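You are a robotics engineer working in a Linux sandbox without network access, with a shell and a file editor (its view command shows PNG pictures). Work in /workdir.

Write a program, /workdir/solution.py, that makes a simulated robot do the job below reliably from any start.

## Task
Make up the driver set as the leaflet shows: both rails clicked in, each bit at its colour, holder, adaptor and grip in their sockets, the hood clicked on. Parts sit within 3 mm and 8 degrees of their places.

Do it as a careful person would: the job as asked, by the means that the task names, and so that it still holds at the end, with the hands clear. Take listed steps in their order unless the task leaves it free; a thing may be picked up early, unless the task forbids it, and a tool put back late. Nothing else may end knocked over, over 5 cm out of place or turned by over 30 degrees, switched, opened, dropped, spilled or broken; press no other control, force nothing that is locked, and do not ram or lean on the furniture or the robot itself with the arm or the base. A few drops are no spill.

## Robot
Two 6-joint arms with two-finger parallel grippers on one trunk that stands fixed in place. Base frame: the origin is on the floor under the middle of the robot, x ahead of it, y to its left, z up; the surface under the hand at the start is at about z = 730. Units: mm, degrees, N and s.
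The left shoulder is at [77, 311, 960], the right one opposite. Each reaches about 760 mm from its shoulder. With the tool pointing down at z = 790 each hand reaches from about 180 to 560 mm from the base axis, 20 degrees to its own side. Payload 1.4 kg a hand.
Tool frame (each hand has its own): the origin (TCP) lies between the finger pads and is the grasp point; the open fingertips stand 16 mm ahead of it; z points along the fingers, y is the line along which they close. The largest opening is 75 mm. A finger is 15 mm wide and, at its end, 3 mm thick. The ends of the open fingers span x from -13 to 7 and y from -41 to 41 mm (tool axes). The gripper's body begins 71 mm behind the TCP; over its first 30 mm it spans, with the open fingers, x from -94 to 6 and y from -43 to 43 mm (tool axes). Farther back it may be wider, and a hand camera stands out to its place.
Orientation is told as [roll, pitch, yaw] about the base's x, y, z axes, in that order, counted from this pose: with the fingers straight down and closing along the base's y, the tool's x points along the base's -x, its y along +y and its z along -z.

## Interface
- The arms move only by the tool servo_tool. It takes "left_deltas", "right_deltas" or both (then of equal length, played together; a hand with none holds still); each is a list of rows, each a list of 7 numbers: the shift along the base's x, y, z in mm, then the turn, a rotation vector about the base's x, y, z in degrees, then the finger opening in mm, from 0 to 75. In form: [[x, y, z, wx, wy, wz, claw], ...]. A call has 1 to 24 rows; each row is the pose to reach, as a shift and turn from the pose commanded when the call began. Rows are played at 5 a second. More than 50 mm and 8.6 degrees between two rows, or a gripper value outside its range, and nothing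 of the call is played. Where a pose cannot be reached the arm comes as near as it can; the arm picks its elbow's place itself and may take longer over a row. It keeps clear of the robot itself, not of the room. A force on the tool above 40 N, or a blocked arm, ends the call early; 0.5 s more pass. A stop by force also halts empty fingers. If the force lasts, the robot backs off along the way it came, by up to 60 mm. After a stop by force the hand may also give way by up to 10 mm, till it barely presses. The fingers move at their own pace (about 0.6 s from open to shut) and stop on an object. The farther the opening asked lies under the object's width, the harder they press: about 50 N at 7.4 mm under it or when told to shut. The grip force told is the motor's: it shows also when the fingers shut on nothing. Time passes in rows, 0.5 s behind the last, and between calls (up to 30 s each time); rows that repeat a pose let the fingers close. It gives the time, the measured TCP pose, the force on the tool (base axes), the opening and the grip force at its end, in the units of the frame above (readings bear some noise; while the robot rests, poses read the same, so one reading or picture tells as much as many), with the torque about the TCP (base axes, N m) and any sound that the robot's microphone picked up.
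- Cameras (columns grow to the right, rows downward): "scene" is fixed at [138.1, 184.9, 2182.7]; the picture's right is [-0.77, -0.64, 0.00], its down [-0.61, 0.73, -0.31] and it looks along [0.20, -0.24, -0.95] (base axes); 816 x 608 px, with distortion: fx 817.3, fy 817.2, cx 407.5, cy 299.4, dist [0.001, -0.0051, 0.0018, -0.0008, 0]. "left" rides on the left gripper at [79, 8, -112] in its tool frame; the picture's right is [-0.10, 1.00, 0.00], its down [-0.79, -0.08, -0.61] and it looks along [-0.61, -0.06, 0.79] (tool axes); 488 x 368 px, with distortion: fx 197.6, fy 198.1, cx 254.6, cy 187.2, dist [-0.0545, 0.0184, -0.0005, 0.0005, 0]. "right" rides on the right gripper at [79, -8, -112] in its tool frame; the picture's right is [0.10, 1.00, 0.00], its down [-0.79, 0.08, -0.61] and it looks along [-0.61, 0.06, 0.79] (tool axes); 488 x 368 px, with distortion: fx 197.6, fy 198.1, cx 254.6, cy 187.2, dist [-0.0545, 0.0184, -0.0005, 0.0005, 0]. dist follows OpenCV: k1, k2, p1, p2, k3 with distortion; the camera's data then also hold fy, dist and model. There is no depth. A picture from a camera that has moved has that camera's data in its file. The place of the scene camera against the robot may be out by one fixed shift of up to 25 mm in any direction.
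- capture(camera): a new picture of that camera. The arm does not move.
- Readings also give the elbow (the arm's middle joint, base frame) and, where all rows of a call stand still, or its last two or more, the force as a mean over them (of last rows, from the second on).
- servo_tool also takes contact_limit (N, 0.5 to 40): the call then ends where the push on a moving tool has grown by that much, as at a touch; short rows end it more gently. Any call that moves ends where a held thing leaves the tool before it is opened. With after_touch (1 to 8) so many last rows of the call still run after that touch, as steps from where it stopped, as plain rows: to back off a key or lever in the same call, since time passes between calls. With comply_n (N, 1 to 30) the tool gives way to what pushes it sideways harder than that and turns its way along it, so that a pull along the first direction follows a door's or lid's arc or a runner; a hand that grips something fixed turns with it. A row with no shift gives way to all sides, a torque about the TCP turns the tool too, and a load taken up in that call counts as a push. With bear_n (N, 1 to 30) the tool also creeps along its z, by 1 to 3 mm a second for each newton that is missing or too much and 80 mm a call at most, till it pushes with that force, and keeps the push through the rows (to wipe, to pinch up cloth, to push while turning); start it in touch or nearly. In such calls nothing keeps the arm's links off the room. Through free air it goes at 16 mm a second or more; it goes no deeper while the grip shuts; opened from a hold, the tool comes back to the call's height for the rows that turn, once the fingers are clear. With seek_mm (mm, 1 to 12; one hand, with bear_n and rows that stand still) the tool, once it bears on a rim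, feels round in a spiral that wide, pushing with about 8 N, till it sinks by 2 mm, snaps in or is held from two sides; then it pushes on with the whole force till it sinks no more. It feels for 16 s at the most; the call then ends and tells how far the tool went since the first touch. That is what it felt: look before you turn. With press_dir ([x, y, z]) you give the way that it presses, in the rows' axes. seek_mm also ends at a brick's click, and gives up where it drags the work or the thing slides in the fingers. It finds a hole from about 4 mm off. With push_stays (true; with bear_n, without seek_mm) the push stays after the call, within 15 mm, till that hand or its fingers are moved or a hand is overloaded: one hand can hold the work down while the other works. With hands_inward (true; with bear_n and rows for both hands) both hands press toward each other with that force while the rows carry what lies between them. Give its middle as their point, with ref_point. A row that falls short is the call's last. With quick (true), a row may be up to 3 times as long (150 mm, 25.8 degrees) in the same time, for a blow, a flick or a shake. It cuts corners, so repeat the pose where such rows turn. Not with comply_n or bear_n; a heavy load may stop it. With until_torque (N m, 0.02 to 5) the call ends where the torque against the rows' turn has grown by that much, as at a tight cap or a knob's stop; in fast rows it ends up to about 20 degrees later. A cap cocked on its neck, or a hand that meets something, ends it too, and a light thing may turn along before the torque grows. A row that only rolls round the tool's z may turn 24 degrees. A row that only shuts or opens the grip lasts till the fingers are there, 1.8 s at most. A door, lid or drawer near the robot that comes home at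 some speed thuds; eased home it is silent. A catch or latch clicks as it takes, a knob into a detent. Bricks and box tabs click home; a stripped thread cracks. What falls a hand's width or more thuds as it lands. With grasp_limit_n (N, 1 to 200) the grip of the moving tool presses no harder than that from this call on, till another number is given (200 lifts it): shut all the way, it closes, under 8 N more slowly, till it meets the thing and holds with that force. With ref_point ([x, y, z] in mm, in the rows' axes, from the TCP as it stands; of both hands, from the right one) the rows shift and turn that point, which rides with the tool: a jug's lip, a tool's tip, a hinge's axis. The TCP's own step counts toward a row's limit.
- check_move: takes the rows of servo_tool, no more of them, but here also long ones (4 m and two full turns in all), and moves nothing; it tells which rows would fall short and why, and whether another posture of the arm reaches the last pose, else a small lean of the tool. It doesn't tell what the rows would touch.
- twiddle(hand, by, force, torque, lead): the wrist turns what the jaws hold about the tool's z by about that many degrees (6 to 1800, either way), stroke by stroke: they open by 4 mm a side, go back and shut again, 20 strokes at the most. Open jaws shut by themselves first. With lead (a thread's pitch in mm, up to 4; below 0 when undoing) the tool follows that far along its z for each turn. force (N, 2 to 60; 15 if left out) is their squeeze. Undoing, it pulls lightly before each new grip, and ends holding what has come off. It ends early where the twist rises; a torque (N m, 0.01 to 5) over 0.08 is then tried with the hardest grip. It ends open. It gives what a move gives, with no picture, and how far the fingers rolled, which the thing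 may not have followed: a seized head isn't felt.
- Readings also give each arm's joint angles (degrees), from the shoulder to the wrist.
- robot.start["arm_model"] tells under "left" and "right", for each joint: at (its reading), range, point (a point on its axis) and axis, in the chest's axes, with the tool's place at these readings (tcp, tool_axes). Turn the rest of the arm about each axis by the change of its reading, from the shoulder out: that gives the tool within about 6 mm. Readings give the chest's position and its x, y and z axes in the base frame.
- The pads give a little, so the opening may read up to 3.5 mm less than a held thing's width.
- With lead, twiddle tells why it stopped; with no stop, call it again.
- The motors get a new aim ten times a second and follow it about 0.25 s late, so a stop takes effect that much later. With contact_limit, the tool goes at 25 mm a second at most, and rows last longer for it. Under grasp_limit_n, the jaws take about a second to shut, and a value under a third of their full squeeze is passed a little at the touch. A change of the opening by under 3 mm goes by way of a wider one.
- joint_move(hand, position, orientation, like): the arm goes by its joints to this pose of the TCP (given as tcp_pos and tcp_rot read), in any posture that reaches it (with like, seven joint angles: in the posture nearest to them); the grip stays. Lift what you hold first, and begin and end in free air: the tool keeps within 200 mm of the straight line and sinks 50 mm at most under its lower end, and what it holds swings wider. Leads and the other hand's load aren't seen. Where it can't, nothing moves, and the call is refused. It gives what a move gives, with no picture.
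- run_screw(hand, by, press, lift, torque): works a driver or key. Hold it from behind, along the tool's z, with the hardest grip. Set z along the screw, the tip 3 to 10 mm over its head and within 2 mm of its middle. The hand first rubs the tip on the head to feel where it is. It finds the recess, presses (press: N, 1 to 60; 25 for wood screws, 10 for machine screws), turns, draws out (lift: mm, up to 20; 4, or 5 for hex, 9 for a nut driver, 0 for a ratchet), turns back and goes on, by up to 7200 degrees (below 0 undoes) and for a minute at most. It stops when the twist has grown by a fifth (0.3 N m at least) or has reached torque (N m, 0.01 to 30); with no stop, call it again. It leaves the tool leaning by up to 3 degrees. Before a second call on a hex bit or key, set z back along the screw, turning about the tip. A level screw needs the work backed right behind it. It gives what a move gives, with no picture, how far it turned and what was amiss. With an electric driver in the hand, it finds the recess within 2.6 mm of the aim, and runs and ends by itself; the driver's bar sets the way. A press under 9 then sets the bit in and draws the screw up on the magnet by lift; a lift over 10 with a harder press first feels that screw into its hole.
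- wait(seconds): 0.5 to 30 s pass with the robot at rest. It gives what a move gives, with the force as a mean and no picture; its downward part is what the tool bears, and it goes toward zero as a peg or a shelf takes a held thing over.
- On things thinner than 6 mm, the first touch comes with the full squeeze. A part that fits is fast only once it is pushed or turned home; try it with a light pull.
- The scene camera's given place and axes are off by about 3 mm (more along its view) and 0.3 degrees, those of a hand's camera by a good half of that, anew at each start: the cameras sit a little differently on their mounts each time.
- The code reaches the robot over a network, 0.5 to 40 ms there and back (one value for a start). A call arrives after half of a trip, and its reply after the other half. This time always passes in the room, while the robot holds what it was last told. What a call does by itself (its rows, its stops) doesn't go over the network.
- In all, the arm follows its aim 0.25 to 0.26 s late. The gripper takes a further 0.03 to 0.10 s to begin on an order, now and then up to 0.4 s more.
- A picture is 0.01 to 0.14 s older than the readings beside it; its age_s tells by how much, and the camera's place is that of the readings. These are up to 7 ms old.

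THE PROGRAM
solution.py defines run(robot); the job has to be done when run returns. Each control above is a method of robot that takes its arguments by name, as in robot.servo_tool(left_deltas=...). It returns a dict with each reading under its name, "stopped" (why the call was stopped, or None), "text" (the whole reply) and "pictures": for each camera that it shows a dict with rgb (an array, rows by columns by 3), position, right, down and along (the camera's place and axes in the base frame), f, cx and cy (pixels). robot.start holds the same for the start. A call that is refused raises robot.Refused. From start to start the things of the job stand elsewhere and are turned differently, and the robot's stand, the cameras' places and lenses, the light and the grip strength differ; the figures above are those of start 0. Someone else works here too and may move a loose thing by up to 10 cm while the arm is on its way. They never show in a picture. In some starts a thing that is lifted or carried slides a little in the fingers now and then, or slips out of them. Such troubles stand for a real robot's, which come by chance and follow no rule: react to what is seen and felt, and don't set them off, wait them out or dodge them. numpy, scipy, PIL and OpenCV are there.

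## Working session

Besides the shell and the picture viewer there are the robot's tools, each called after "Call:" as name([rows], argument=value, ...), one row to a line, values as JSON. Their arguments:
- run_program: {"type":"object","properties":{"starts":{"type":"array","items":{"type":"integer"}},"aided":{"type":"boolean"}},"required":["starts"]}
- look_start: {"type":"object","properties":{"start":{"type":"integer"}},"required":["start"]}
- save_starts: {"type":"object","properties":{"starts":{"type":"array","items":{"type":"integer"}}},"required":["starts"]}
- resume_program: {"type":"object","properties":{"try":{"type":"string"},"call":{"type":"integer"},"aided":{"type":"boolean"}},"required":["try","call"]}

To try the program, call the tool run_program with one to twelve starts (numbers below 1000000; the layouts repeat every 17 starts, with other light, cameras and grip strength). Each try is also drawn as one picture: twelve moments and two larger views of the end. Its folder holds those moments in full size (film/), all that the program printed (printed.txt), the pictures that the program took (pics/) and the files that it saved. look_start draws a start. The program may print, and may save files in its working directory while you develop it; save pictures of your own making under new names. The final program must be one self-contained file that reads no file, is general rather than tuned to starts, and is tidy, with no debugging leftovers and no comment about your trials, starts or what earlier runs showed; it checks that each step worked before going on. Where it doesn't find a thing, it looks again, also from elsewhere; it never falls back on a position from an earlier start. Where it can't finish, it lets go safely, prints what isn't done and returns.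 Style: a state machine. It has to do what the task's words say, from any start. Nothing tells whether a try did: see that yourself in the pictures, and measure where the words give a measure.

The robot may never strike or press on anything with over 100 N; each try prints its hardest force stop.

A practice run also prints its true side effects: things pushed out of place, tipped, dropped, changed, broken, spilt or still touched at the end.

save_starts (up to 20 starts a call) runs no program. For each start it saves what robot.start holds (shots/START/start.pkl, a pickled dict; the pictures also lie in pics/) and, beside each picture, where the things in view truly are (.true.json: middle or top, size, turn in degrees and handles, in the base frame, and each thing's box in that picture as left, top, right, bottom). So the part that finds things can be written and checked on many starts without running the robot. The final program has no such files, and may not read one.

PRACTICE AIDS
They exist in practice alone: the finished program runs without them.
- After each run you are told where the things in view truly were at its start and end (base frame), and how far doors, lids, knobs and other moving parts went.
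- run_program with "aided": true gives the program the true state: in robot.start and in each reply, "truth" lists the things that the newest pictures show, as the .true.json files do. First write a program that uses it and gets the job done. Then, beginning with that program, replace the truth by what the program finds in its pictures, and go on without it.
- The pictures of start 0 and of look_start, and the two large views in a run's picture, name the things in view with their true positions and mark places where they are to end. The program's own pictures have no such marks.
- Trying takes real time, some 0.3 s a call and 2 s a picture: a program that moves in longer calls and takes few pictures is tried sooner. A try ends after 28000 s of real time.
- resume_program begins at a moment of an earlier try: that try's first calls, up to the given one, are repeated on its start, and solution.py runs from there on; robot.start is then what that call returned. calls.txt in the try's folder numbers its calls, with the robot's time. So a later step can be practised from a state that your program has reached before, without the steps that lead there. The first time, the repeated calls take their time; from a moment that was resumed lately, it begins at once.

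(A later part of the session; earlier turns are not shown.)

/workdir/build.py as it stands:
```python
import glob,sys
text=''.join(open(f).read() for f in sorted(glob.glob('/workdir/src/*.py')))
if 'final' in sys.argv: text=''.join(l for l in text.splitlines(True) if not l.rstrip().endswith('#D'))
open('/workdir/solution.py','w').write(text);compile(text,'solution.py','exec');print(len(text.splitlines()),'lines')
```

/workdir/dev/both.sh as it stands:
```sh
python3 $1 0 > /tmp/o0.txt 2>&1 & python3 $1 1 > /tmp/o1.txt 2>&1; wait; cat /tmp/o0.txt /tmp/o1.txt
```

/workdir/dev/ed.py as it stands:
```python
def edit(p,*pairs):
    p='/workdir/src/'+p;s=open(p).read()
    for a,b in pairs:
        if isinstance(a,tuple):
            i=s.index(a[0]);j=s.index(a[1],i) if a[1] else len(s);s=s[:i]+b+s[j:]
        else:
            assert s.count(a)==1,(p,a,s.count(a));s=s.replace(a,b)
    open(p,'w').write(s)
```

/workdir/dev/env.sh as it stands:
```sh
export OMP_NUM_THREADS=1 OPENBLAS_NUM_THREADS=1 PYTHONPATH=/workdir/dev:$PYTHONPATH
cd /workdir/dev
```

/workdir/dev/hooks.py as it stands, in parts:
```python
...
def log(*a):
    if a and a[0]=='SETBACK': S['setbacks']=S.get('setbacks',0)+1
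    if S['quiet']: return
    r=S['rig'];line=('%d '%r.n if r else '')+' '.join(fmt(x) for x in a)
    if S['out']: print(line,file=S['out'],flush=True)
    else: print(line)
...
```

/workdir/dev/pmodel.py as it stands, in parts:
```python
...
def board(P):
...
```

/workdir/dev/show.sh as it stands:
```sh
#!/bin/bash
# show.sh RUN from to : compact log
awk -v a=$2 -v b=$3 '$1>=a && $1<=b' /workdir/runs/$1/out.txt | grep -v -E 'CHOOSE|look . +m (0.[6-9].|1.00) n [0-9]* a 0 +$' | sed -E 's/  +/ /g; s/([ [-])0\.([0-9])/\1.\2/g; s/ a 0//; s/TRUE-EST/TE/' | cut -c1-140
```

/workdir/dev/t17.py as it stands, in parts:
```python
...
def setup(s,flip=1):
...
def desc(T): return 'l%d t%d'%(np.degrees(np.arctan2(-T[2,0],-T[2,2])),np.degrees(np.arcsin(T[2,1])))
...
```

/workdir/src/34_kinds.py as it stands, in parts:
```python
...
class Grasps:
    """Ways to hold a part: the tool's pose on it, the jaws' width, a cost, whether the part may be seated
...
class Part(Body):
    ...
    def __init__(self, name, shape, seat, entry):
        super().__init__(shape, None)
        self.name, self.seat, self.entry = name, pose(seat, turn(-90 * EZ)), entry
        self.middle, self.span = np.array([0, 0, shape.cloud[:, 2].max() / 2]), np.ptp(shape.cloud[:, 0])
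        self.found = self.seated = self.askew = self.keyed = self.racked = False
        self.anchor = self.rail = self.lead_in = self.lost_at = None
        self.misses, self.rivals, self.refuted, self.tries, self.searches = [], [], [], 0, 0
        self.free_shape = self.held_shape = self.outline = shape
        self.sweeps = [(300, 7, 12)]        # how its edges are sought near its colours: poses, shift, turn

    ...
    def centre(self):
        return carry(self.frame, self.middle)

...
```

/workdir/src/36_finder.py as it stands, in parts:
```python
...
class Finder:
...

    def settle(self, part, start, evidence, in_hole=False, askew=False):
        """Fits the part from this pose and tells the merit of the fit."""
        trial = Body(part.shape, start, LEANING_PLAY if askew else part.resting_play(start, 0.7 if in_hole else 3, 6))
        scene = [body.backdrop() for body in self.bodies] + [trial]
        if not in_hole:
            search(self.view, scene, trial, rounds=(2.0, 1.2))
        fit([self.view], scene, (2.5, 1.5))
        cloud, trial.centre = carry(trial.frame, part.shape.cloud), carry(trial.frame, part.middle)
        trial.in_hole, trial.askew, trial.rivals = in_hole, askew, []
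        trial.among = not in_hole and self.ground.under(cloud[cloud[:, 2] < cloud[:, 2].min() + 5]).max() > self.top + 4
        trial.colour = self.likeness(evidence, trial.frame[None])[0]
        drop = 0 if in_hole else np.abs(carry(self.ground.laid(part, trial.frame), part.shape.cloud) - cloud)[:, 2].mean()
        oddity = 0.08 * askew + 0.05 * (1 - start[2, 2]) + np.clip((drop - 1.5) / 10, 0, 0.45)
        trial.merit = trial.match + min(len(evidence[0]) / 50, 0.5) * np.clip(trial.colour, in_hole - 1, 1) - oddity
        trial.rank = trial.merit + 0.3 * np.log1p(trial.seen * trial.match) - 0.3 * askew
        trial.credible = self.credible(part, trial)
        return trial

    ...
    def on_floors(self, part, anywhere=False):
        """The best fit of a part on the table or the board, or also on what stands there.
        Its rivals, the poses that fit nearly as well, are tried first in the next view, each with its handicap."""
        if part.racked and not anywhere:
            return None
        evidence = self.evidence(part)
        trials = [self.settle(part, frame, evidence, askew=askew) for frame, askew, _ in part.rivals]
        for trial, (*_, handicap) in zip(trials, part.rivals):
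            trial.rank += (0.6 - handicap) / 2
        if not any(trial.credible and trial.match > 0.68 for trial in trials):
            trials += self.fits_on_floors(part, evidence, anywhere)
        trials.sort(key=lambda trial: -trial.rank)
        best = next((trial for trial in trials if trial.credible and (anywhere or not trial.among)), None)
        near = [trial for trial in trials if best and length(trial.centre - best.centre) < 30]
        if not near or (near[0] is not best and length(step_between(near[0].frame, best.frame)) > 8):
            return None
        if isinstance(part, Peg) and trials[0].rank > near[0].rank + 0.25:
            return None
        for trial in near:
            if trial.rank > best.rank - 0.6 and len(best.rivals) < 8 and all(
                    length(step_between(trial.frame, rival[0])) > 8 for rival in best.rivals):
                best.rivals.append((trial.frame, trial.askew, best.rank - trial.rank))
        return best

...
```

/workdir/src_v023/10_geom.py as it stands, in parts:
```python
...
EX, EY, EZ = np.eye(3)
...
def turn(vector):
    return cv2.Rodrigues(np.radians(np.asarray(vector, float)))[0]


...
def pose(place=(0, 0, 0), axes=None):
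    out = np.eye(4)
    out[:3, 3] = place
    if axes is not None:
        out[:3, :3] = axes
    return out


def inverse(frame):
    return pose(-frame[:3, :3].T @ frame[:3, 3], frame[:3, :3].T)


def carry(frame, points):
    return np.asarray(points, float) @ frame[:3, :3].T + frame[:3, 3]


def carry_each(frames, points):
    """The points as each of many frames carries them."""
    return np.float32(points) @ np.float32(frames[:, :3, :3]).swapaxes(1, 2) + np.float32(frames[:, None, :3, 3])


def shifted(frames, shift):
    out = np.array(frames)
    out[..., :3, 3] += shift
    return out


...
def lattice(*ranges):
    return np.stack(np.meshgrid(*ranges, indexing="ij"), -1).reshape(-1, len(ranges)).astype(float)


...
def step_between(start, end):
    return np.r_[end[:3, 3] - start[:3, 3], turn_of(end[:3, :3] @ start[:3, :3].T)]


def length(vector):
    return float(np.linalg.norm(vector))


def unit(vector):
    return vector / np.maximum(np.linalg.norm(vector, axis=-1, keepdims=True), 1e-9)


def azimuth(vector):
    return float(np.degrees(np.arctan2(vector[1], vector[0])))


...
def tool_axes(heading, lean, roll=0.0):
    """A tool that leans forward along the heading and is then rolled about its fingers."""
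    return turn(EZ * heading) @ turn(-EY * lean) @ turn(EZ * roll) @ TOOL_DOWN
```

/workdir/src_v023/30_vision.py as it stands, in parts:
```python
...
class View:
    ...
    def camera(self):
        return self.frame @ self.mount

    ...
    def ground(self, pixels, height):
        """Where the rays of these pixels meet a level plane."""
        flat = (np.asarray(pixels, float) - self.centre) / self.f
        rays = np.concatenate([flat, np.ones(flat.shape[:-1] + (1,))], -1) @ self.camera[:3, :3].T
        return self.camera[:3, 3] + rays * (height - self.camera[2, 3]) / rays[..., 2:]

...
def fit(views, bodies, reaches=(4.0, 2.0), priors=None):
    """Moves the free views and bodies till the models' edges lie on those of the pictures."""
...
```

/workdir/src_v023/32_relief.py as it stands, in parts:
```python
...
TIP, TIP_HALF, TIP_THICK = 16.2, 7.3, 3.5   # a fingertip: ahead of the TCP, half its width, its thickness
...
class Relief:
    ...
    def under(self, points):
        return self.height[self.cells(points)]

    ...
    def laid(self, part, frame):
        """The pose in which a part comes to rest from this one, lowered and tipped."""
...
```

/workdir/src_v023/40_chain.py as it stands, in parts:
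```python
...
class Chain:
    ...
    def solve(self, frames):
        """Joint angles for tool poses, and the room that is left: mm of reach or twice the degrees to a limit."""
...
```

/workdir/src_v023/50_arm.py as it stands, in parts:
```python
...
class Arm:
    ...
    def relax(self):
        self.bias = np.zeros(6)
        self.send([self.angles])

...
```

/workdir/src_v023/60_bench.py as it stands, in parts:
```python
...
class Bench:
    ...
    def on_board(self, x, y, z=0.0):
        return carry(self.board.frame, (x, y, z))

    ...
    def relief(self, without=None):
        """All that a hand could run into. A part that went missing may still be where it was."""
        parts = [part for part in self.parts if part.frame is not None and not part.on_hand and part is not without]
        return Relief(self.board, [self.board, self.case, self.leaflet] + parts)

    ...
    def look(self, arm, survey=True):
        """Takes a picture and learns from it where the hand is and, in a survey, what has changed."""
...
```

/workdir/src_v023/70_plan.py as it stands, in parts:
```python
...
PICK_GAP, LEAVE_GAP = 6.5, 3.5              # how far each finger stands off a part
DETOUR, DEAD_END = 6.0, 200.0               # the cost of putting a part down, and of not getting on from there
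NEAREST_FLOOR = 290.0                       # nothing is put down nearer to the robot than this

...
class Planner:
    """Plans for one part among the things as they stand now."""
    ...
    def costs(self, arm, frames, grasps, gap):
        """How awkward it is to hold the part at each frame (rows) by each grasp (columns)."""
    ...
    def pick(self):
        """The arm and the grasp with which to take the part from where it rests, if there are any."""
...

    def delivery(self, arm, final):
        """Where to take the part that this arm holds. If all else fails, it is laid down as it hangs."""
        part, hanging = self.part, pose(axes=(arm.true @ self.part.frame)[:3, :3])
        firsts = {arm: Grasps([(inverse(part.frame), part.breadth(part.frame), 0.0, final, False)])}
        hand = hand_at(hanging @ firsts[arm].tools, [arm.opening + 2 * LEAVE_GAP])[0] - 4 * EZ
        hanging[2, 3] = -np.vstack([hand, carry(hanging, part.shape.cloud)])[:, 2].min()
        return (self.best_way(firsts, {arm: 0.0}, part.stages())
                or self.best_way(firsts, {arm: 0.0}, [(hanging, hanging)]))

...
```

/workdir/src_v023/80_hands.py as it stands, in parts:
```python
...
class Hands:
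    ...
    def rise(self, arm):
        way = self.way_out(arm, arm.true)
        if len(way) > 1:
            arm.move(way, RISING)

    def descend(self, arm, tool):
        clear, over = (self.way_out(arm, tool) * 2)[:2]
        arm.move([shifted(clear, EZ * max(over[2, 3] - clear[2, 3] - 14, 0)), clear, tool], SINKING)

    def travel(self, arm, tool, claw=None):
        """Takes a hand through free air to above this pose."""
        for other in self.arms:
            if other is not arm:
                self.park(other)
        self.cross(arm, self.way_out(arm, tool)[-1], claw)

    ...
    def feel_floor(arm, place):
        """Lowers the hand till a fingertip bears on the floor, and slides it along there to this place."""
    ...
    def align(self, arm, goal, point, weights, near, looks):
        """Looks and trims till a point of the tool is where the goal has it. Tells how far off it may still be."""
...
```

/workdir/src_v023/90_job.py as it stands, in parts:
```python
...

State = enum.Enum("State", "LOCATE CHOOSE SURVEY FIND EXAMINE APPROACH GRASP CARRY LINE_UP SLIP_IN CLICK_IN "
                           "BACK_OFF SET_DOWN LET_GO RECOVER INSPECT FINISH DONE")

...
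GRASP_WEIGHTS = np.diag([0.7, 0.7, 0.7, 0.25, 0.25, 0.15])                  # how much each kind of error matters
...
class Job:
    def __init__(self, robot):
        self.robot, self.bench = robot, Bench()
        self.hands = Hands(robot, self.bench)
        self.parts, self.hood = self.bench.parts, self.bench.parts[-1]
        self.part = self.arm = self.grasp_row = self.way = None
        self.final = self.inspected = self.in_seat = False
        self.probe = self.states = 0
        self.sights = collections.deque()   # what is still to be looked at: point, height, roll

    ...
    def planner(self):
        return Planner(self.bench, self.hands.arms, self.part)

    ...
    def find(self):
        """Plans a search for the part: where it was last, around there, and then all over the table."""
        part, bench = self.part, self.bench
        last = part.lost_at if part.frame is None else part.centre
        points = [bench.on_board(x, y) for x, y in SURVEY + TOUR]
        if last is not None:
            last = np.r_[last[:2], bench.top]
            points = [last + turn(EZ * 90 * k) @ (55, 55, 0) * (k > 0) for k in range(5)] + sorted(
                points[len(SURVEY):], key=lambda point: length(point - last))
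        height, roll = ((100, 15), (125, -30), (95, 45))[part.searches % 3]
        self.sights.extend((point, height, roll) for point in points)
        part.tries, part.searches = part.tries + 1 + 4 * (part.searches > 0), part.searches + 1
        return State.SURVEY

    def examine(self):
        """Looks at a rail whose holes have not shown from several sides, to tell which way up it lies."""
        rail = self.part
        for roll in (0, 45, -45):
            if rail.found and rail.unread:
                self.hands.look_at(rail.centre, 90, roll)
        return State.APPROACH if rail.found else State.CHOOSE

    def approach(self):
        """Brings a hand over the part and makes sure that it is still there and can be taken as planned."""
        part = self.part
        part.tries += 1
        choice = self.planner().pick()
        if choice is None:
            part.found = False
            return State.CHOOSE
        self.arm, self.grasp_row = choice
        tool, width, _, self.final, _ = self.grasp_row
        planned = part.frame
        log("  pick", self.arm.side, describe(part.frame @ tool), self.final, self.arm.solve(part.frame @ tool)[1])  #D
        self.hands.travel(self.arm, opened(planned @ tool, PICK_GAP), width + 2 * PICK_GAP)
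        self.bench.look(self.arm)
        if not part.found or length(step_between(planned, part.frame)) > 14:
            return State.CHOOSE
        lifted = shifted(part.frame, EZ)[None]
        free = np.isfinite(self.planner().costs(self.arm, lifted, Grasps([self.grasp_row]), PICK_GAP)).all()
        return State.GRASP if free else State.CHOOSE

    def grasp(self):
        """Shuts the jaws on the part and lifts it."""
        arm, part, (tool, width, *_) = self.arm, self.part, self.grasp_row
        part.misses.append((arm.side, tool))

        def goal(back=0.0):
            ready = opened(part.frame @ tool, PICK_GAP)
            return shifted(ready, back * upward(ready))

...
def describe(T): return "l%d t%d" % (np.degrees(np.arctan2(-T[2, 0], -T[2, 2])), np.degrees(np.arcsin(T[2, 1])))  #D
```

```bash
. /workdir/dev/env.sh; cp /workdir/src/36_finder.py /tmp/36.bak; python3 - <<'E'
from ed import edit
edit('36_finder.py',("        fit([self.view], scene, (2.5, 1.5))\n        cloud","""        fit([self.view], scene, (2.5, 1.5))
        if askew and trial.match > 0.5:     # one view leaves its depth open: it is where it would rest
            ray = unit(carry(trial.frame, part.middle) - self.view.camera[:3, 3])
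            trial.frame = min((shifted(trial.frame, ray * depth) for depth in range(-9, 16, 3)),
                              key=lambda frame: self.drop(part, frame))
            fit([self.view], scene, (2.5, 1.5))
        cloud"""),
(("        drop = 0 if in_hole","        oddity"),"        drop = 0 if in_hole else self.drop(part, trial.frame)\n"),
("    def settle(self",'''    def drop(self, part, frame):
        """How far this pose is from one in which the part would rest."""
        return np.abs(np.diff(carry_each(np.array([frame, self.ground.laid(part, frame)]), part.shape.cloud)[..., 2], axis=0)).mean()

    def settle(self'''))
E
bash both.sh t53.py
```

```text
23/14 15:1/60 25:1/56 27:1/78 29:1/68 31:0/69 33:1/58 35:1/59 37:1/79 39:1/66 41:1/55 43:1/55 45:1/77 47:1/66 49:1/59
22/31 25:1/60 27:0/77 29:1/62 31:1/88 33:20A/74 35:1/59 37:0/88 39:-
21/8 27:1/73 32:0/76 34:0/67
21/15 15:- 17:1A/78 27:- 29:2A/76 32:1A/78
23/12 61:1/76 63:1/91 66:1/62 68:1/73
6.7 s
22/14 15:1/57 25:1/58 27:1/76 29:1/66 31:0/83 33:18A/66 35:1/57 37:1/75 39:1/66 41:5/76 43:1/71
22/8 27:15A/98 75:0/78 110:0/72 112:1/88 114:0/73 116:0/74
21/14 15:1/55 26:8/76 29:5A/67
22/15 15:0A/81 17:0A/79 51:8A/60 53:- 56:0A/75 58:0A/80
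7.1 s
```

```bash
. /workdir/dev/env.sh; python3 - <<'E'
from ed import edit
edit('36_finder.py',("if not any(trial.credible and trial.match > 0.68 for trial in trials):","if not any(trial.credible and trial.match > 0.68 and not trial.askew for trial in trials):"))
edit('70_plan.py',("NEAREST_FLOOR = 290.0 ","DRAWING = 4.0                               # the cost of drawing a part nearer\nNEAREST_FLOOR = 290.0 "),
("    def delivery(self",'''    def pick_costs(self, frames):
        grasps = self.part.grasps
        return np.min([(self.costs(arm, frames, grasps, PICK_GAP) + grasps.costs).min(1) for arm in self.arms], axis=0)

    def stroke(self):
        """Arm, pose on the part and shift by which shut fingers draw it to where it is far easier to take, or None."""
        part, best = self.part, None
        bar = self.pick_costs(part.frame[None])[0] - DRAWING * (1 + part.strokes)
        if bar < 2 or part.askew or not isinstance(part, Block):
            return None
        skin = carry(part.frame, part.shape.skin)
        shifts = lattice((0, -6, -12, -20, -30, -45, -60), range(-60, 61, 20), [0])
        shifts = np.array([shift for shift in shifts if shift.any() and np.abs(
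            self.relief.under(skin[::3] + np.linspace(0, shift, 16)[:, None]).max(1) - skin[:, 2].min()).max() < 2])
        if not len(shifts):
            return None
        ends = np.array([shifted(part.frame, shift) for shift in shifts])
        ahead = self.pick_costs(ends) + np.linalg.norm(shifts, axis=1) / 60
        for arm, lean, roll in itertools.product(self.arms, (30, 38, 46, 54), (90, -90)):
            heading = azimuth(part.centre - arm.chain.shoulder)
            axes, top = tool_axes(heading, lean, roll), np.r_[part.centre[:2], skin[:, 2].max()]
            tool = pose(top + 2 * turn(EZ * heading) @ EX - axes @ (0, -np.sign(axes[2, 1]) * TIP_THICK, TIP), axes)
            touch = Grasps([(inverse(part.frame) @ tool, 0.0, 0.0, False, False)])
            first, *last = self.costs(arm, np.concatenate([[part.frame], ends]), touch, 0.0)[:, 0]
            total = ahead + 0.3 * np.maximum(first, last) + (lean / 60) ** 2
            if total.min() < bar:
                bar, best = total.min(), (arm, touch.tools[0], shifts[total.argmin()])
        return best

    def delivery(self'''))
edit('34_kinds.py',("self.misses, self.rivals, self.refuted, self.tries, self.searches = [], [], [], 0, 0","self.misses, self.rivals, self.refuted = [], [], []\n        self.tries = self.searches = self.strokes = 0"))
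edit('90_job.py',("EXAMINE APPROACH GRASP CARRY LINE_UP SLIP_IN CLICK_IN \"\n                           \"BACK_OFF","EXAMINE APPROACH DRAW_IN GRASP CARRY LINE_UP SLIP_IN \"\n                           \"CLICK_IN BACK_OFF"),
("self.part = self.arm = self.grasp_row = self.way = None","self.part = self.arm = self.grasp_row = self.stroke = self.way = None"),
("((100, 15), (125, -30), (95, 45))[part.searches % 3]","((100, 15), (95, -65), (125, -20), (95, 65))[part.finds % 4]"),
("        part.tries, part.searches = part.tries + 1 + 4 * (part.searches > 0), part.searches + 1\n","        part.tries += 1 + 4 * (part.searches > 0)\n        part.searches, part.finds = part.searches + 1, part.finds + 1\n"),
("for roll in (0, 45, -45):","for roll in (0, 65, -65):"),
("        choice = self.planner().pick()\n        if choice is None:","        planner = self.planner()\n        self.stroke = planner.stroke()\n        if self.stroke is not None:\n            return State.DRAW_IN\n        choice = planner.pick()\n        if choice is None:"),
("    def grasp(self):",'''    def draw_in(self):
        """Draws a part that lies far off nearer, with the shut fingers on its top."""
        self.arm, tool, shift = self.stroke
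        arm, part, planned = self.arm, self.part, self.part.frame
        log("  stroke", arm.side, describe(part.frame @ tool), shift, arm.solve(part.frame @ tool)[1])  #D

        def goal():
            return shifted(part.frame @ tool, 4 * EZ)

        self.hands.travel(arm, goal(), 0)
        self.bench.look(arm)
        if part.found and length(step_between(planned, part.frame)) < 14:
            part.strokes += 1
            self.hands.descend(arm, goal())
            self.hands.align(arm, goal, np.zeros(3), GRASP_WEIGHTS, 0.7, 2)
            self.hands.feel_floor(arm, (part.frame @ tool)[:3, 3] + shift)
            arm.relax()
            part.rivals = [(frame, False, 0) for frame in (shifted(part.frame, shift), part.frame)]
            part.frame = part.rivals[0][0]
            self.hands.rise(arm)
            self.bench.look(arm)
        return State.CHOOSE

    def grasp(self):'''))
edit('34_kinds.py',("self.tries = self.searches = self.strokes = 0","self.tries = self.searches = self.finds = self.strokes = 0"))
E
cat t17.py | head -30
```

```text
# plans on the true layouts
from lib import *
from t7 import truth
import hooks;hooks.S['quiet']=True
TN={'rail':'bit rail','holder':'silver bit holder','adaptor':'gold socket adaptor','grip':'stubby grip','hood':'clear hood'}
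def tname(p): return TN.get(p.name,p.name.replace(' bit',' collar bit'))
class R:
    def __init__(s,st): s.start=st
def setup(s,flip=1):
    st=pickle.load(open(f'/workdir/shots/{s}/start.pkl','rb'));B=Bench();c=CASE[s]+(740,);T=truth(s)
    B.board.frame=B.case.frame=pose(c);lf=[t for t in T if 'leaf' in t['name']];B.leaflet.frame=pose((c[0]+225,c[1],730));B.ground=Relief(B.board,[B.board,B.case,B.leaflet])
    for p in B.parts:
        t=[t for t in T if t['name']==tname(p)]
        if not t: print('no',p.name);continue
        t=t[0];T.remove(t);tilt=t.get('tilt',0)
        ax=turn(EZ*t['yaw'])@(turn(EX*tilt*(flip if tilt>45 else 1)) if isinstance(p,Block) else turn(EY*tilt))
        if 0<tilt<45 and ax[0,2]<0: ax=turn(EZ*t['yaw'])@turn(-EX*tilt)
        p.frame=pose(np.array(t['centre'])-ax@p.middle,ax);p.found=True;p.keyed=bool(p.lead_in) and p.name!='adaptor'
        if p.keyed: p.frame=pose(p.frame[:3,3],turn(-90*EZ))
    return B,[Arm(R(st),k) for k in('left','right')]
def desc(T): return 'l%d t%d'%(np.degrees(np.arctan2(-T[2,0],-T[2,2])),np.degrees(np.arcsin(T[2,1])))
if __name__=='__main__':
  for s in eval(sys.argv[1]):
    B,arms=setup(s,int(sys.argv[2]) if len(sys.argv)>2 else 1);out=[];t0=time.time()
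    for p in B.parts:
        if p.frame is None: continue
        o=p.name[:3]+':'
        for k in range(5):
            P=Planner(B,arms,p);r=P.pick()
            if not r: o+='NO PICK';break
```

```bash
. /workdir/dev/env.sh; python3 - <<'E'
from ed import edit
edit('70_plan.py',(("    def pick_costs(self","        ends = np.array([shifted("),'''    def pick_costs(self, frames):
        """How awkward it is at best to take the part from each of these poses."""
        grasps = self.part.grasps
        return np.min([(self.costs(arm, frames, grasps, PICK_GAP) + grasps.costs).min(1) for arm in self.arms], axis=0)

    def stroke(self):
        """How shut fingers draw a rail to where it is far easier to take: arm, pose on the rail and shift."""
        part, best = self.part, None
        if not isinstance(part, Rail) or part.askew:
            return None
        bar = self.pick_costs(part.frame[None])[0] - DRAWING * (1 + part.strokes)
        skin = carry(part.frame, part.shape.skin)

        def is_level(shift):
            under = self.relief.under(np.vstack([part.centre, skin]) + np.linspace(0, shift, 16)[:, None])
            return np.abs(np.r_[under[:, 0], under.max()] - skin[:, 2].min()).max() < 2

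        shifts = list(filter(is_level, lattice((0, -6, -12, -20, -30, -45, -60), range(-60, 61, 20), [0])))
        if bar < 2 or not shifts:
            return None
'''))
E
cat > t56.py <<'E'
from t17 import *
for s in eval(sys.argv[1]):
    B,arms=setup(s);o=''
    for p in B.parts[:2]:
        t0=time.time();P=Planner(B,arms,p);k=P.stroke();o+=' | %s now %.1f '%(carry(inverse(B.board.frame),p.centre).round(),P.pick_costs(p.frame[None])[0])
        if k:
            o+='%s %s %s room %d'%(k[0].side,desc(p.frame@k[1]),k[2][:2],k[0].solve(p.frame@k[1])[1]);p.frame=shifted(p.frame,k[2]);r=P.pick()
            o+=' -> %.1f %s %s (%.1fs)'%(P.pick_costs(p.frame[None])[0],r and desc(p.frame@r[1][0]),r and r[1][3],time.time()-t0)
    print(s,o)
B,arms=setup(12);p=B.parts[0]
for at in ((215,50),(225,0),(215,-20)):
    p.frame=pose(B.on_board(*at,-10),turn(90*EZ));p.strokes=0;o=''
    for _ in range(3):
        P=Planner(B,arms,p);k=P.stroke();o+=' | %.1f'%P.pick_costs(p.frame[None])[0]
        if not k: break
        o+=' %s %s %s'%(k[0].side,desc(p.frame@k[1]),k[2][:2]);p.frame=shifted(p.frame,k[2]);p.strokes+=1
    print(at,o)
E
python3 t56.py 'range(17)'
```

```text
0  | [159.  69.   7.] now 6.2  | [174. -74.   7.] now 4.5 
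1  | [175.  22.   7.] now 8.2  | [ 124. -117.    7.] now 3.8 
2  | [143.  37.   7.] now 5.9  | [102. -20.   7.] now 3.8 
3  | [103.  82.   7.] now 1.4  | [157. -64.   7.] now 1.0 
4  | [100.  60.   7.] now 3.6  | [ 169. -143.    7.] now 2.7 
5  | [154.  65.   7.] now 5.7  | [ 147. -156.    7.] now 13.9 
6  | [129. 156.   7.] now 3.0  | [126. -50.   7.] now 0.9 
7  | [174.  55.   7.] now 7.8 left l0 t-38 [-60. -60.] room 54 -> 1.9 l41 t0 True (1.2s) | [ 150. -126.    7.] now 5.2 
8  | [203.  59.  -2.] now 9.0  | [135. -38.   7.] now 3.7 
9  | [144.  98.   7.] now 1.9  | [148. -16.   7.] now 1.8 
10  | [168.  70.   7.] now 2.6  | [ 149. -163.    7.] now 4.2 
11  | [102. 104.   7.] now 2.3  | [123. -82.   7.] now 2.1 
12  | [169.  84.   7.] now 13.2 left l0 t45 [-60.  40.] room 47 -> 4.8 l20 t-20 False (3.0s) | [166. -88.   7.] now 5.1 
13  | [108. 121.   7.] now 3.8  | [119. -47.   7.] now 3.6 
14  | [208.  17.  -2.] now 11.8  | [ 71. -27.   7.] now 3.8 
15  | [173.  66.   7.] now 2.2  | [193. -27.   3.] now 6.6 
16  | [160.  27.   7.] now 4.0  | [ 115. -131.    7.] now 3.6 
(215, 50)  | inf
(225, 0)  | inf
(215, -20)  | inf
```

```bash
. /workdir/dev/env.sh; python3 - <<'E'
from ed import edit
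edit('70_plan.py',(("        shifts = list(filter(is_level","        for arm, lean, roll in"),'''        shifts = lattice((0, -7, -14, -25, -45, -70, -95), (0, 20, -20, 45, -45, 90, -90, 150, -150, 220, -220), [0])
        shifts = np.array(list(filter(is_level, shifts)) if bar > 2 else [])
        if not len(shifts):
            return None
        paths = shifted(np.tile(part.frame, (5, len(shifts), 1, 1)), np.linspace(0 * shifts, shifts, 5))
        ahead = self.pick_costs(paths[-1]) + np.linalg.norm(shifts, axis=1) / 70
'''),
(("            first, *last = ","            if total.min() < bar"),'''            on_the_way = self.costs(arm, np.concatenate(paths), touch, 0.0).reshape(5, -1).max(0)
            total = ahead + 0.3 * on_the_way + (lean / 60) ** 2
'''),("np.linspace(0, shift, 16)","np.linspace(0, shift, 40)"))
E
python3 t56.py '[0,1,5,7,8,12,14]'
```

```text
0  | [159.  69.   7.] now 6.2  | [174. -74.   7.] now 4.5 
1  | [175.  22.   7.] now 8.2 right l0 t38 [-95.  90.] room 47 -> 1.6 l28 t0 True (1.7s) | [ 124. -117.    7.] now 3.8 
5  | [154.  65.   7.] now 5.7  | [ 147. -156.    7.] now 13.9 
7  | [174.  55.   7.] now 7.8 left l0 t-38 [-95. -45.] room 54 -> 1.3 l35 t0 True (1.8s) | [ 150. -126.    7.] now 5.2 
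8  | [203.  59.  -2.] now 9.0  | [135. -38.   7.] now 3.7 
12  | [169.  84.   7.] now 13.2 left l0 t45 [-95. -90.] room 47 -> 2.6 l41 t0 True (1.3s) | [166. -88.   7.] now 5.1 
14  | [208.  17.  -2.] now 11.8  | [ 71. -27.   7.] now 3.8 
(215, 50)  | inf left l0 t53 [-14. 150.] | 16.7
(225, 0)  | inf
(215, -20)  | inf
```

```bash
cd /workdir; echo "dict(setbacks=4,calls=120,real=1500)" > dev/limit.txt; python3 build.py
```

```text
2423 lines
```

Call:
run_program(starts=[12,29,1,14,48,15], aided=true)

```text
start 12: the program ran to its end; ended at 301 s after 126 calls; force stops 0; side effects: none; picture: runs/024_start12/film.png
truly, at the start (base frame, mm): red collar bit middle [560.0, 280.0, 765.0], turned -90.0 degrees; orange collar bit middle [500.0, 240.0, 765.0], turned -90.0 degrees; yellow collar bit middle [560.0, 200.0, 765.0], turned -90.0 degrees; green collar bit middle [500.0, 320.0, 765.0], turned -90.0 degrees; blue collar bit middle [500.0, 200.0, 765.0], turned -90.0 degrees; purple collar bit middle [560.0, 240.0, 765.0], turned -90.0 degrees; pink collar bit middle [500.0, 280.0, 765.0], turned -90.0 degrees; white collar bit middle [560.0, 320.0, 765.0], turned -90.0 degrees; silver bit holder middle [485.0, -215.0, 767.0], turned -90.0 degrees; gold socket adaptor middle [463.0, -152.0, 762.0], turned 39.0 degrees; stubby grip middle [535.0, -356.0, 765.0], turned -14.0 degrees; bit rail middle [689.0, 104.0, 747.0], turned -113.0 degrees; bit rail middle [686.0, -68.0, 747.0], turned 32.0 degrees; clear hood middle [637.0, -237.0, 770.0], turned 179.0 degrees; driver case middle [520.0, 20.0, 749.0], turned -90.0 degrees; driver set board middle [560.0, 20.0, 742.0], turned -90.0 degrees
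truly, at the end (base frame, mm): red collar bit middle [560.0, 280.0, 765.0], turned -90.0 degrees; orange collar bit middle [500.0, 240.0, 765.0], turned -90.0 degrees; yellow collar bit middle [560.0, 200.0, 765.0], turned -90.0 degrees; green collar bit middle [500.0, 320.0, 765.0], turned -90.0 degrees; blue collar bit middle [500.0, 200.0, 765.0], turned -90.0 degrees; purple collar bit middle [560.0, 240.0, 765.0], turned -90.0 degrees; pink collar bit middle [500.0, 280.0, 765.0], turned -90.0 degrees; white collar bit middle [560.0, 320.0, 765.0], turned -90.0 degrees; silver bit holder middle [485.0, -215.0, 767.0], turned -90.0 degrees; gold socket adaptor middle [463.0, -152.0, 762.0], turned 39.0 degrees; stubby grip middle [535.0, -356.0, 765.0], turned -14.0 degrees; bit rail middle [453.0, -3.0, 748.0], turned 91.0 degrees; bit rail middle [686.0, -68.0, 747.0], turned 32.0 degrees; clear hood middle [637.0, -237.0, 770.0], turned 179.0 degrees; driver case middle [520.0, 20.0, 749.0], turned -90.0 degrees; driver set board middle [560.0, 20.0, 742.0], turned -90.0 degrees
Not in place: rail, rail, red bit, orange bit, yellow bit, green bit, blue bit, purple bit, pink bit, white bit, holder, adaptor, grip, hood

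start 29: the program ran to its end; ended at 301 s after 128 calls; force stops 0; side effects: none; picture: runs/024_start29/film.png
truly, at the start (base frame, mm): red collar bit middle [560.0, 280.0, 765.0], turned -90.0 degrees; orange collar bit middle [500.0, 240.0, 765.0], turned -90.0 degrees; yellow collar bit middle [560.0, 200.0, 765.0], turned -90.0 degrees; green collar bit middle [500.0, 320.0, 765.0], turned -90.0 degrees; blue collar bit middle [500.0, 200.0, 765.0], turned -90.0 degrees; purple collar bit middle [560.0, 240.0, 765.0], turned -90.0 degrees; pink collar bit middle [500.0, 280.0, 765.0], turned -90.0 degrees; white collar bit middle [560.0, 320.0, 765.0], turned -90.0 degrees; silver bit holder middle [485.0, -215.0, 767.0], turned -90.0 degrees; gold socket adaptor middle [463.0, -152.0, 762.0], turned 39.0 degrees; stubby grip middle [535.0, -356.0, 765.0], turned -14.0 degrees; bit rail middle [689.0, 104.0, 747.0], turned -113.0 degrees; bit rail middle [686.0, -68.0, 747.0], turned 32.0 degrees; clear hood middle [637.0, -237.0, 770.0], turned 179.0 degrees; blue plug middle [508.0, 722.0, 736.0], turned -90.0 degrees
truly, at the end (base frame, mm): red collar bit middle [560.0, 280.0, 765.0], turned -90.0 degrees; orange collar bit middle [500.0, 240.0, 765.0], turned -90.0 degrees; yellow collar bit middle [560.0, 200.0, 765.0], turned -90.0 degrees; blue collar bit middle [500.0, 200.0, 765.0], turned -90.0 degrees; purple collar bit middle [560.0, 240.0, 765.0], turned -90.0 degrees; pink collar bit middle [500.0, 280.0, 765.0], turned -90.0 degrees; silver bit holder middle [485.0, -215.0, 767.0], turned -90.0 degrees; gold socket adaptor middle [463.0, -152.0, 762.0], turned 39.0 degrees; stubby grip middle [535.0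, -356.0, 765.0], turned -14.0 degrees; bit rail middle [730.0, 79.0, 737.0], turned -94.0 degrees; bit rail middle [686.0, -68.0, 747.0], turned 32.0 degrees; clear hood middle [637.0, -237.0, 770.0], turned 179.0 degrees; driver set leaflet middle [842.0, 20.0, 863.0], turned -90.0 degrees; driver set board middle [560.0, 20.0, 742.0], turned -90.0 degrees; driver case middle [520.0, 20.0, 749.0], turned -90.0 degrees
Not in place: rail, rail, red bit, orange bit, yellow bit, green bit, blue bit, purple bit, pink bit, white bit, holder, adaptor, grip, hood

start 1: the program ran to its end; ended at 234 s after 121 calls; force stops 0; side effects: none; picture: runs/024_start1/film.png
truly, at the start (base frame, mm): red collar bit middle [510.0, 180.0, 765.0], turned -90.0 degrees; orange collar bit middle [450.0, 140.0, 765.0], turned -90.0 degrees; yellow collar bit middle [510.0, 100.0, 765.0], turned -90.0 degrees; green collar bit middle [450.0, 220.0, 765.0], turned -90.0 degrees; blue collar bit middle [450.0, 100.0, 765.0], turned -90.0 degrees; purple collar bit middle [510.0, 140.0, 765.0], turned -90.0 degrees; pink collar bit middle [450.0, 180.0, 765.0], turned -90.0 degrees; white collar bit middle [510.0, 220.0, 765.0], turned -90.0 degrees; silver bit holder middle [435.0, -315.0, 767.0], turned -90.0 degrees; gold socket adaptor middle [356.0, -278.0, 752.0], turned -84.0 degrees; stubby grip middle [412.0, -364.0, 765.0], turned 132.0 degrees; bit rail middle [645.0, -58.0, 747.0], turned 115.0 degrees; bit rail middle [594.0, -197.0, 747.0], turned 99.0 degrees; clear hood middle [530.0, -335.0, 770.0], turned -90.0 degrees; driver case middle [470.0, -80.0, 749.0], turned -90.0 degrees; driver set board middle [510.0, -80.0, 742.0], turned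 -90.0 degrees
truly, at the end (base frame, mm): red collar bit middle [510.0, 180.0, 765.0], turned -90.0 degrees; orange collar bit middle [450.0, 140.0, 765.0], turned -90.0 degrees; yellow collar bit middle [510.0, 100.0, 765.0], turned -90.0 degrees; green collar bit middle [450.0, 220.0, 765.0], turned -90.0 degrees; blue collar bit middle [450.0, 100.0, 765.0], turned -90.0 degrees; purple collar bit middle [510.0, 140.0, 765.0], turned -90.0 degrees; pink collar bit middle [450.0, 180.0, 765.0], turned -90.0 degrees; white collar bit middle [510.0, 220.0, 765.0], turned -90.0 degrees; silver bit holder middle [435.0, -315.0, 767.0], turned -90.0 degrees; gold socket adaptor middle [356.0, -278.0, 752.0], turned -84.0 degrees; stubby grip middle [412.0, -364.0, 765.0], turned 132.0 degrees; bit rail middle [476.0, -33.0, 753.0], turned 90.0 degrees; bit rail middle [476.0, -127.0, 753.0], turned -90.0 degrees; clear hood middle [530.0, -335.0, 770.0], turned -90.0 degrees; driver case middle [469.0, -80.0, 749.0], turned -90.0 degrees; driver set board middle [510.0, -80.0, 742.0], turned -90.0 degrees
Not in place: red bit, orange bit, yellow bit, green bit, blue bit, purple bit, pink bit, white bit, holder, adaptor, grip, hood

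start 14: the program ran to its end; ended at 381 s after 122 calls; force stops 0; side effects: none; picture: runs/024_start14/film.png
truly, at the start (base frame, mm): red collar bit middle [560.0, 130.0, 765.0], turned -90.0 degrees; orange collar bit middle [500.0, 90.0, 765.0], turned -90.0 degrees; yellow collar bit middle [560.0, 50.0, 765.0], turned -90.0 degrees; green collar bit middle [500.0, 170.0, 765.0], turned -90.0 degrees; blue collar bit middle [500.0, 50.0, 765.0], turned -90.0 degrees; purple collar bit middle [560.0, 90.0, 765.0], turned -90.0 degrees; pink collar bit middle [500.0, 130.0, 765.0], turned -90.0 degrees; white collar bit middle [560.0, 170.0, 765.0], turned -90.0 degrees; silver bit holder middle [485.0, -365.0, 767.0], turned -90.0 degrees; gold socket adaptor middle [469.0, -262.0, 762.0], turned -38.0 degrees; stubby grip middle [478.0, -485.0, 765.0], turned -172.0 degrees; bit rail middle [728.0, -113.0, 738.0], turned -99.0 degrees; bit rail middle [591.0, -157.0, 747.0], turned -91.0 degrees; clear hood middle [609.0, -332.0, 770.0], turned -14.0 degrees; driver case middle [520.0, -130.0, 749.0], turned -90.0 degrees; blue plug middle [508.0, 572.0, 736.0], turned -90.0 degrees
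truly, at the end (base frame, mm): red collar bit middle [560.0, 130.0, 765.0], turned -90.0 degrees; orange collar bit middle [500.0, 90.0, 765.0], turned -90.0 degrees; yellow collar bit middle [560.0, 50.0, 765.0], turned -90.0 degrees; green collar bit middle [500.0, 170.0, 765.0], turned -90.0 degrees; blue collar bit middle [500.0, 50.0, 765.0], turned -90.0 degrees; purple collar bit middle [560.0, 90.0, 765.0], turned -90.0 degrees; pink collar bit middle [500.0, 130.0, 765.0], turned -90.0 degrees; white collar bit middle [560.0, 170.0, 765.0], turned -90.0 degrees; stubby grip middle [478.0, -485.0, 765.0], turned -172.0 degrees; bit rail middle [739.0, -60.0, 738.0], turned -99.0 degrees; bit rail middle [591.0, -157.0, 747.0], turned -91.0 degrees; clear hood middle [609.0, -332.0, 770.0], turned -14.0 degrees; driver case middle [520.0, -130.0, 749.0], turned -90.0 degrees; driver set board middle [560.0, -130.0, 742.0], turned -90.0 degrees; driver set leaflet middle [864.0, -172.0, 863.0], turned -90.0 degrees; blue plug middle [508.0, 572.0, 736.0], turned -90.0 degrees
Not in place: rail, rail, red bit, orange bit, yellow bit, green bit, blue bit, purple bit, pink bit, white bit, holder, adaptor, grip, hood

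start 48: the program ran to its end; ended at 333 s after 121 calls; force stops 0; side effects: none; picture: runs/024_start48/film.png
truly, at the start (base frame, mm): red collar bit middle [560.0, 130.0, 765.0], turned -90.0 degrees; orange collar bit middle [500.0, 90.0, 765.0], turned -90.0 degrees; yellow collar bit middle [560.0, 50.0, 765.0], turned -90.0 degrees; green collar bit middle [500.0, 170.0, 765.0], turned -90.0 degrees; blue collar bit middle [500.0, 50.0, 765.0], turned -90.0 degrees; purple collar bit middle [560.0, 90.0, 765.0], turned -90.0 degrees; pink collar bit middle [500.0, 130.0, 765.0], turned -90.0 degrees; white collar bit middle [560.0, 170.0, 765.0], turned -90.0 degrees; silver bit holder middle [485.0, -365.0, 767.0], turned -90.0 degrees; gold socket adaptor middle [469.0, -262.0, 762.0], turned -38.0 degrees; stubby grip middle [478.0, -485.0, 765.0], turned -172.0 degrees; bit rail middle [728.0, -113.0, 738.0], turned -99.0 degrees; bit rail middle [591.0, -157.0, 747.0], turned -91.0 degrees; clear hood middle [609.0, -332.0, 770.0], turned -14.0 degrees; blue plug middle [508.0, 572.0, 736.0], turned -90.0 degrees
truly, at the end (base frame, mm): red collar bit middle [560.0, 130.0, 765.0], turned -90.0 degrees; orange collar bit middle [500.0, 90.0, 765.0], turned -90.0 degrees; yellow collar bit middle [560.0, 50.0, 765.0], turned -90.0 degrees; green collar bit middle [500.0, 170.0, 765.0], turned -90.0 degrees; blue collar bit middle [500.0, 50.0, 765.0], turned -90.0 degrees; purple collar bit middle [560.0, 90.0, 765.0], turned -90.0 degrees; pink collar bit middle [500.0, 130.0, 765.0], turned -90.0 degrees; white collar bit middle [560.0, 170.0, 765.0], turned -90.0 degrees; silver bit holder middle [485.0, -365.0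, 767.0], turned -90.0 degrees; gold socket adaptor middle [469.0, -262.0, 762.0], turned -38.0 degrees; stubby grip middle [478.0, -485.0, 765.0], turned -172.0 degrees; bit rail middle [728.0, -113.0, 738.0], turned -99.0 degrees; bit rail middle [526.0, -83.0, 753.0], turned -90.0 degrees; clear hood middle [609.0, -332.0, 770.0], turned -14.0 degrees; blue plug middle [508.0, 572.0, 736.0], turned -90.0 degrees; slip printer middle [675.0, 640.0, 794.0], turned -90.0 degrees
Not in place: rail, red bit, orange bit, yellow bit, green bit, blue bit, purple bit, pink bit, white bit, holder, adaptor, grip, hood

start 15: the program ran to its end; ended at 244 s after 122 calls; force stops 0; side effects: none; picture: runs/024_start15/film.png
truly, at the start (base frame, mm): red collar bit middle [510.0, 130.0, 765.0], turned -90.0 degrees; orange collar bit middle [450.0, 90.0, 765.0], turned -90.0 degrees; yellow collar bit middle [510.0, 50.0, 765.0], turned -90.0 degrees; green collar bit middle [450.0, 170.0, 765.0], turned -90.0 degrees; blue collar bit middle [450.0, 50.0, 765.0], turned -90.0 degrees; purple collar bit middle [510.0, 90.0, 765.0], turned -90.0 degrees; pink collar bit middle [450.0, 130.0, 765.0], turned -90.0 degrees; white collar bit middle [510.0, 170.0, 765.0], turned -90.0 degrees; silver bit holder middle [435.0, -365.0, 767.0], turned -90.0 degrees; gold socket adaptor middle [477.0, -288.0, 762.0], turned -147.0 degrees; stubby grip middle [390.0, -457.0, 765.0], turned 102.0 degrees; bit rail middle [643.0, -64.0, 747.0], turned -132.0 degrees; bit rail middle [663.0, -157.0, 743.0], turned 104.0 degrees; clear hood middle [596.0, -366.0, 770.0], turned 66.0 degrees; driver case middle [470.0, -130.0, 749.0], turned -90.0 degrees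; driver set board middle [510.0, -130.0, 742.0], turned -90.0 degrees
truly, at the end (base frame, mm): red collar bit middle [510.0, 130.0, 765.0], turned -90.0 degrees; orange collar bit middle [450.0, 90.0, 765.0], turned -90.0 degrees; yellow collar bit middle [510.0, 50.0, 765.0], turned -90.0 degrees; green collar bit middle [450.0, 170.0, 765.0], turned -90.0 degrees; blue collar bit middle [450.0, 50.0, 765.0], turned -90.0 degrees; purple collar bit middle [510.0, 90.0, 765.0], turned -90.0 degrees; pink collar bit middle [450.0, 130.0, 765.0], turned -90.0 degrees; white collar bit middle [510.0, 170.0, 765.0], turned -90.0 degrees; silver bit holder middle [435.0, -365.0, 767.0], turned -90.0 degrees; gold socket adaptor middle [477.0, -288.0, 762.0], turned -147.0 degrees; stubby grip middle [390.0, -457.0, 765.0], turned 102.0 degrees; bit rail middle [476.0, -83.0, 753.0], turned -90.0 degrees; bit rail middle [476.0, -177.0, 753.0], turned -90.0 degrees; clear hood middle [596.0, -366.0, 770.0], turned 66.0 degrees; driver set board middle [510.0, -130.0, 742.0], turned -90.0 degrees; driver case middle [469.0, -130.0, 749.0], turned -90.0 degrees
Not in place: red bit, orange bit, yellow bit, green bit, blue bit, purple bit, pink bit, white bit, holder, adaptor, grip, hood
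```

```bash
. /workdir/dev/env.sh; s() { ./show.sh $1 $2 $3 | grep -v -E " (face|SURVEY|trimmed|doubt|look|found (hold|adap|grip|hood))" | sed 's/ False False//' | head -$4; }; s 024_start12 36 130 48; echo; s 024_start29 36 100 32; echo;  s 024_start1 20 60 16
```

```text
37 APPROACH rail None
37 DRAW_IN rail None
37 stroke left l0 t45 [-95.0 -90.0 .00] [51.7]
41 found rail [169.5 84.8 7.0] [.00 -.00 1.00] 1.08 .93
41 APPROACH rail left
41 DRAW_IN rail left
41 stroke left l0 t45 [-95.0 -90.0 .00] [53.0]
43 found rail [169.4 84.6 7.0] [.00 .00 1.00] 1.02 .93
43 APPROACH rail left
43 DRAW_IN rail left
43 stroke left l0 t45 [-95.0 -90.0 .00] [53.0]
45 found rail [169.4 84.7 7.0] [.00 .00 1.00] 1.08 .93
45 APPROACH rail left
45 DRAW_IN rail left
45 stroke left l0 t45 [-95.0 -90.0 .00] [53.0]
47 found rail [169.5 84.7 7.0] [.00 .00 1.00] 1.04 .94
49 align [.26 2.2 -.19 .86 -.21 .37] 1.57
51 floor -8.00 -3.81 [-4.7 1.7 6.5]
52 floor -.43 -4.24 [-6.3 2.7 7.0]
57 FIND rail left
59 found rail [169.4 83.5 7.0] [.00 .00 1.00] 1.30 .88
59 APPROACH rail left
59 DRAW_IN rail left
59 stroke left l0 t45 [-95.0 -90.0 .00] [51.9]
61 found rail [169.7 84.4 7.0] [.00 .00 1.00] 1.00 .93
63 align [1.5 1.5 -2.2 .16 -.01 .32] 2.17
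67 floor -7.43 -3.33 [-3.7 1.6 6.7]
68 floor -.31 -3.64 [-2.7 1.30 6.7]
73 FIND rail left
77 found rail [157.4 88.1 8.0] [.00 1.00 -.00] .73 .96
77 EXAMINE rail left
79 found rail [157.3 87.3 8.1] [-.00 1.00 -.00] .93 .94
79 APPROACH rail left
79 pick left l19 t-31 False [25.9]
81 found rail [157.3 88.4 8.1] [.00 -1.00 .00] 1.15 .81
81 GRASP rail left
83 align [.01 -1.7 -3.1 .36 .20 -.16] 2.45
88 floor -10.22 -3.26 [-5.4 2.4 8.1]
89 floor .00 -3.26 [-2.2 .60 8.3]
92 shut 13.20 [2.7 -7.0 11.6]
94 slid rail [.48 -.04 1.07 -.09 -1.49 .13] .44 .57 72.00 72.00
94 CARRY rail left
94 way 19.00 [-75.0 -20.0 8.0] l18 t0 [57.3]
97 SET_DOWN rail left
99 align [-1.5 -2.3 -3.1 .08 .37 -.12] 1.11
108 LET_GO rail left
112 FIND rail left
116 found rail [-67.5 -23.1 8.0] [-.00 -1.00 -.00] 1.27 .67

37 APPROACH rail None
37 DRAW_IN rail None
37 stroke left l0 t45 [-95.0 -90.0 .00] [51.3]
41 found rail [169.4 84.7 7.1] [-.00 .00 1.00] 1.00 .93
41 APPROACH rail left
41 DRAW_IN rail left
41 stroke left l0 t46 [-95.0 -90.0 .00] [53.0]
43 found rail [169.4 84.7 7.0] [-.00 -.00 1.00] 1.00 .94
43 APPROACH rail left
43 DRAW_IN rail left
43 stroke left l0 t46 [-95.0 -90.0 .00] [53.0]
45 found rail [169.4 84.9 7.1] [-.00 .00 1.00] 1.00 .93
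45 APPROACH rail left
45 DRAW_IN rail left
45 stroke left l0 t46 [-95.0 -90.0 .00] [53.3]
47 found rail [169.4 85.0 7.1] [-.00 .00 1.00] 1.01 .93
49 align [1.34 2.6 -3.1 .58 -.22 .76] 2.99
53 floor -7.80 -3.80 [-3.8 1.30 6.2]
54 floor -.41 -4.21 [-6.9 3.7 6.7]
59 FIND rail left
61 found rail [169.4 82.9 7.2] [.00 .00 1.00] 1.35 .87
61 APPROACH rail left
61 DRAW_IN rail left
61 stroke left l0 t46 [-95.0 -90.0 .00] [51.8]
63 found rail [170.0 84.2 7.2] [.00 .00 1.00] 1.01 .93
65 align [.35 .93 -3.2 .19 .23 .25] 2.37
68 floor -7.73 -3.41 [-.10 .50 5.0]
69 floor -.31 -3.72 [-.60 .30 7.2]
74 FIND rail left
78 found rail [169.9 83.3 7.2] [.00 .00 1.00] .66 .99
78 APPROACH rail left
78 pick left l20 t-31 False [13.9]

23 FIND blue bit None
26 found blue bit [-20.0 180.1 24.7] [.00 -.00 1.00] .73 .67 False True
26 APPROACH rail None
26 DRAW_IN rail None
26 stroke right l0 t38 [-95.0 90.0 .00] [53.9]
29 found rail [175.0 21.8 7.1] [.00 .00 1.00] .70 .97
31 align [-1.26 2.4 -.92 .37 .27 .56] 1.98
33 floor -7.61 -2.11 [-1.6 -1.00 6.4]
34 floor -.32 -2.43 [-7.4 -3.1 8.8]
39 found rail [102.8 96.0 7.1] [.00 .00 1.00] 1.50 .89
39 APPROACH rail right
39 pick left l34 t0 True [45.1]
43 found rail [103.0 97.0 7.1] [.00 -.00 1.00] 1.34 .72
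43 APPROACH rail left
43 pick left l35 t0 True [45.4]
45 found rail [103.1 97.2 7.1] [.00 -.00 1.00] 1.33 .69
```

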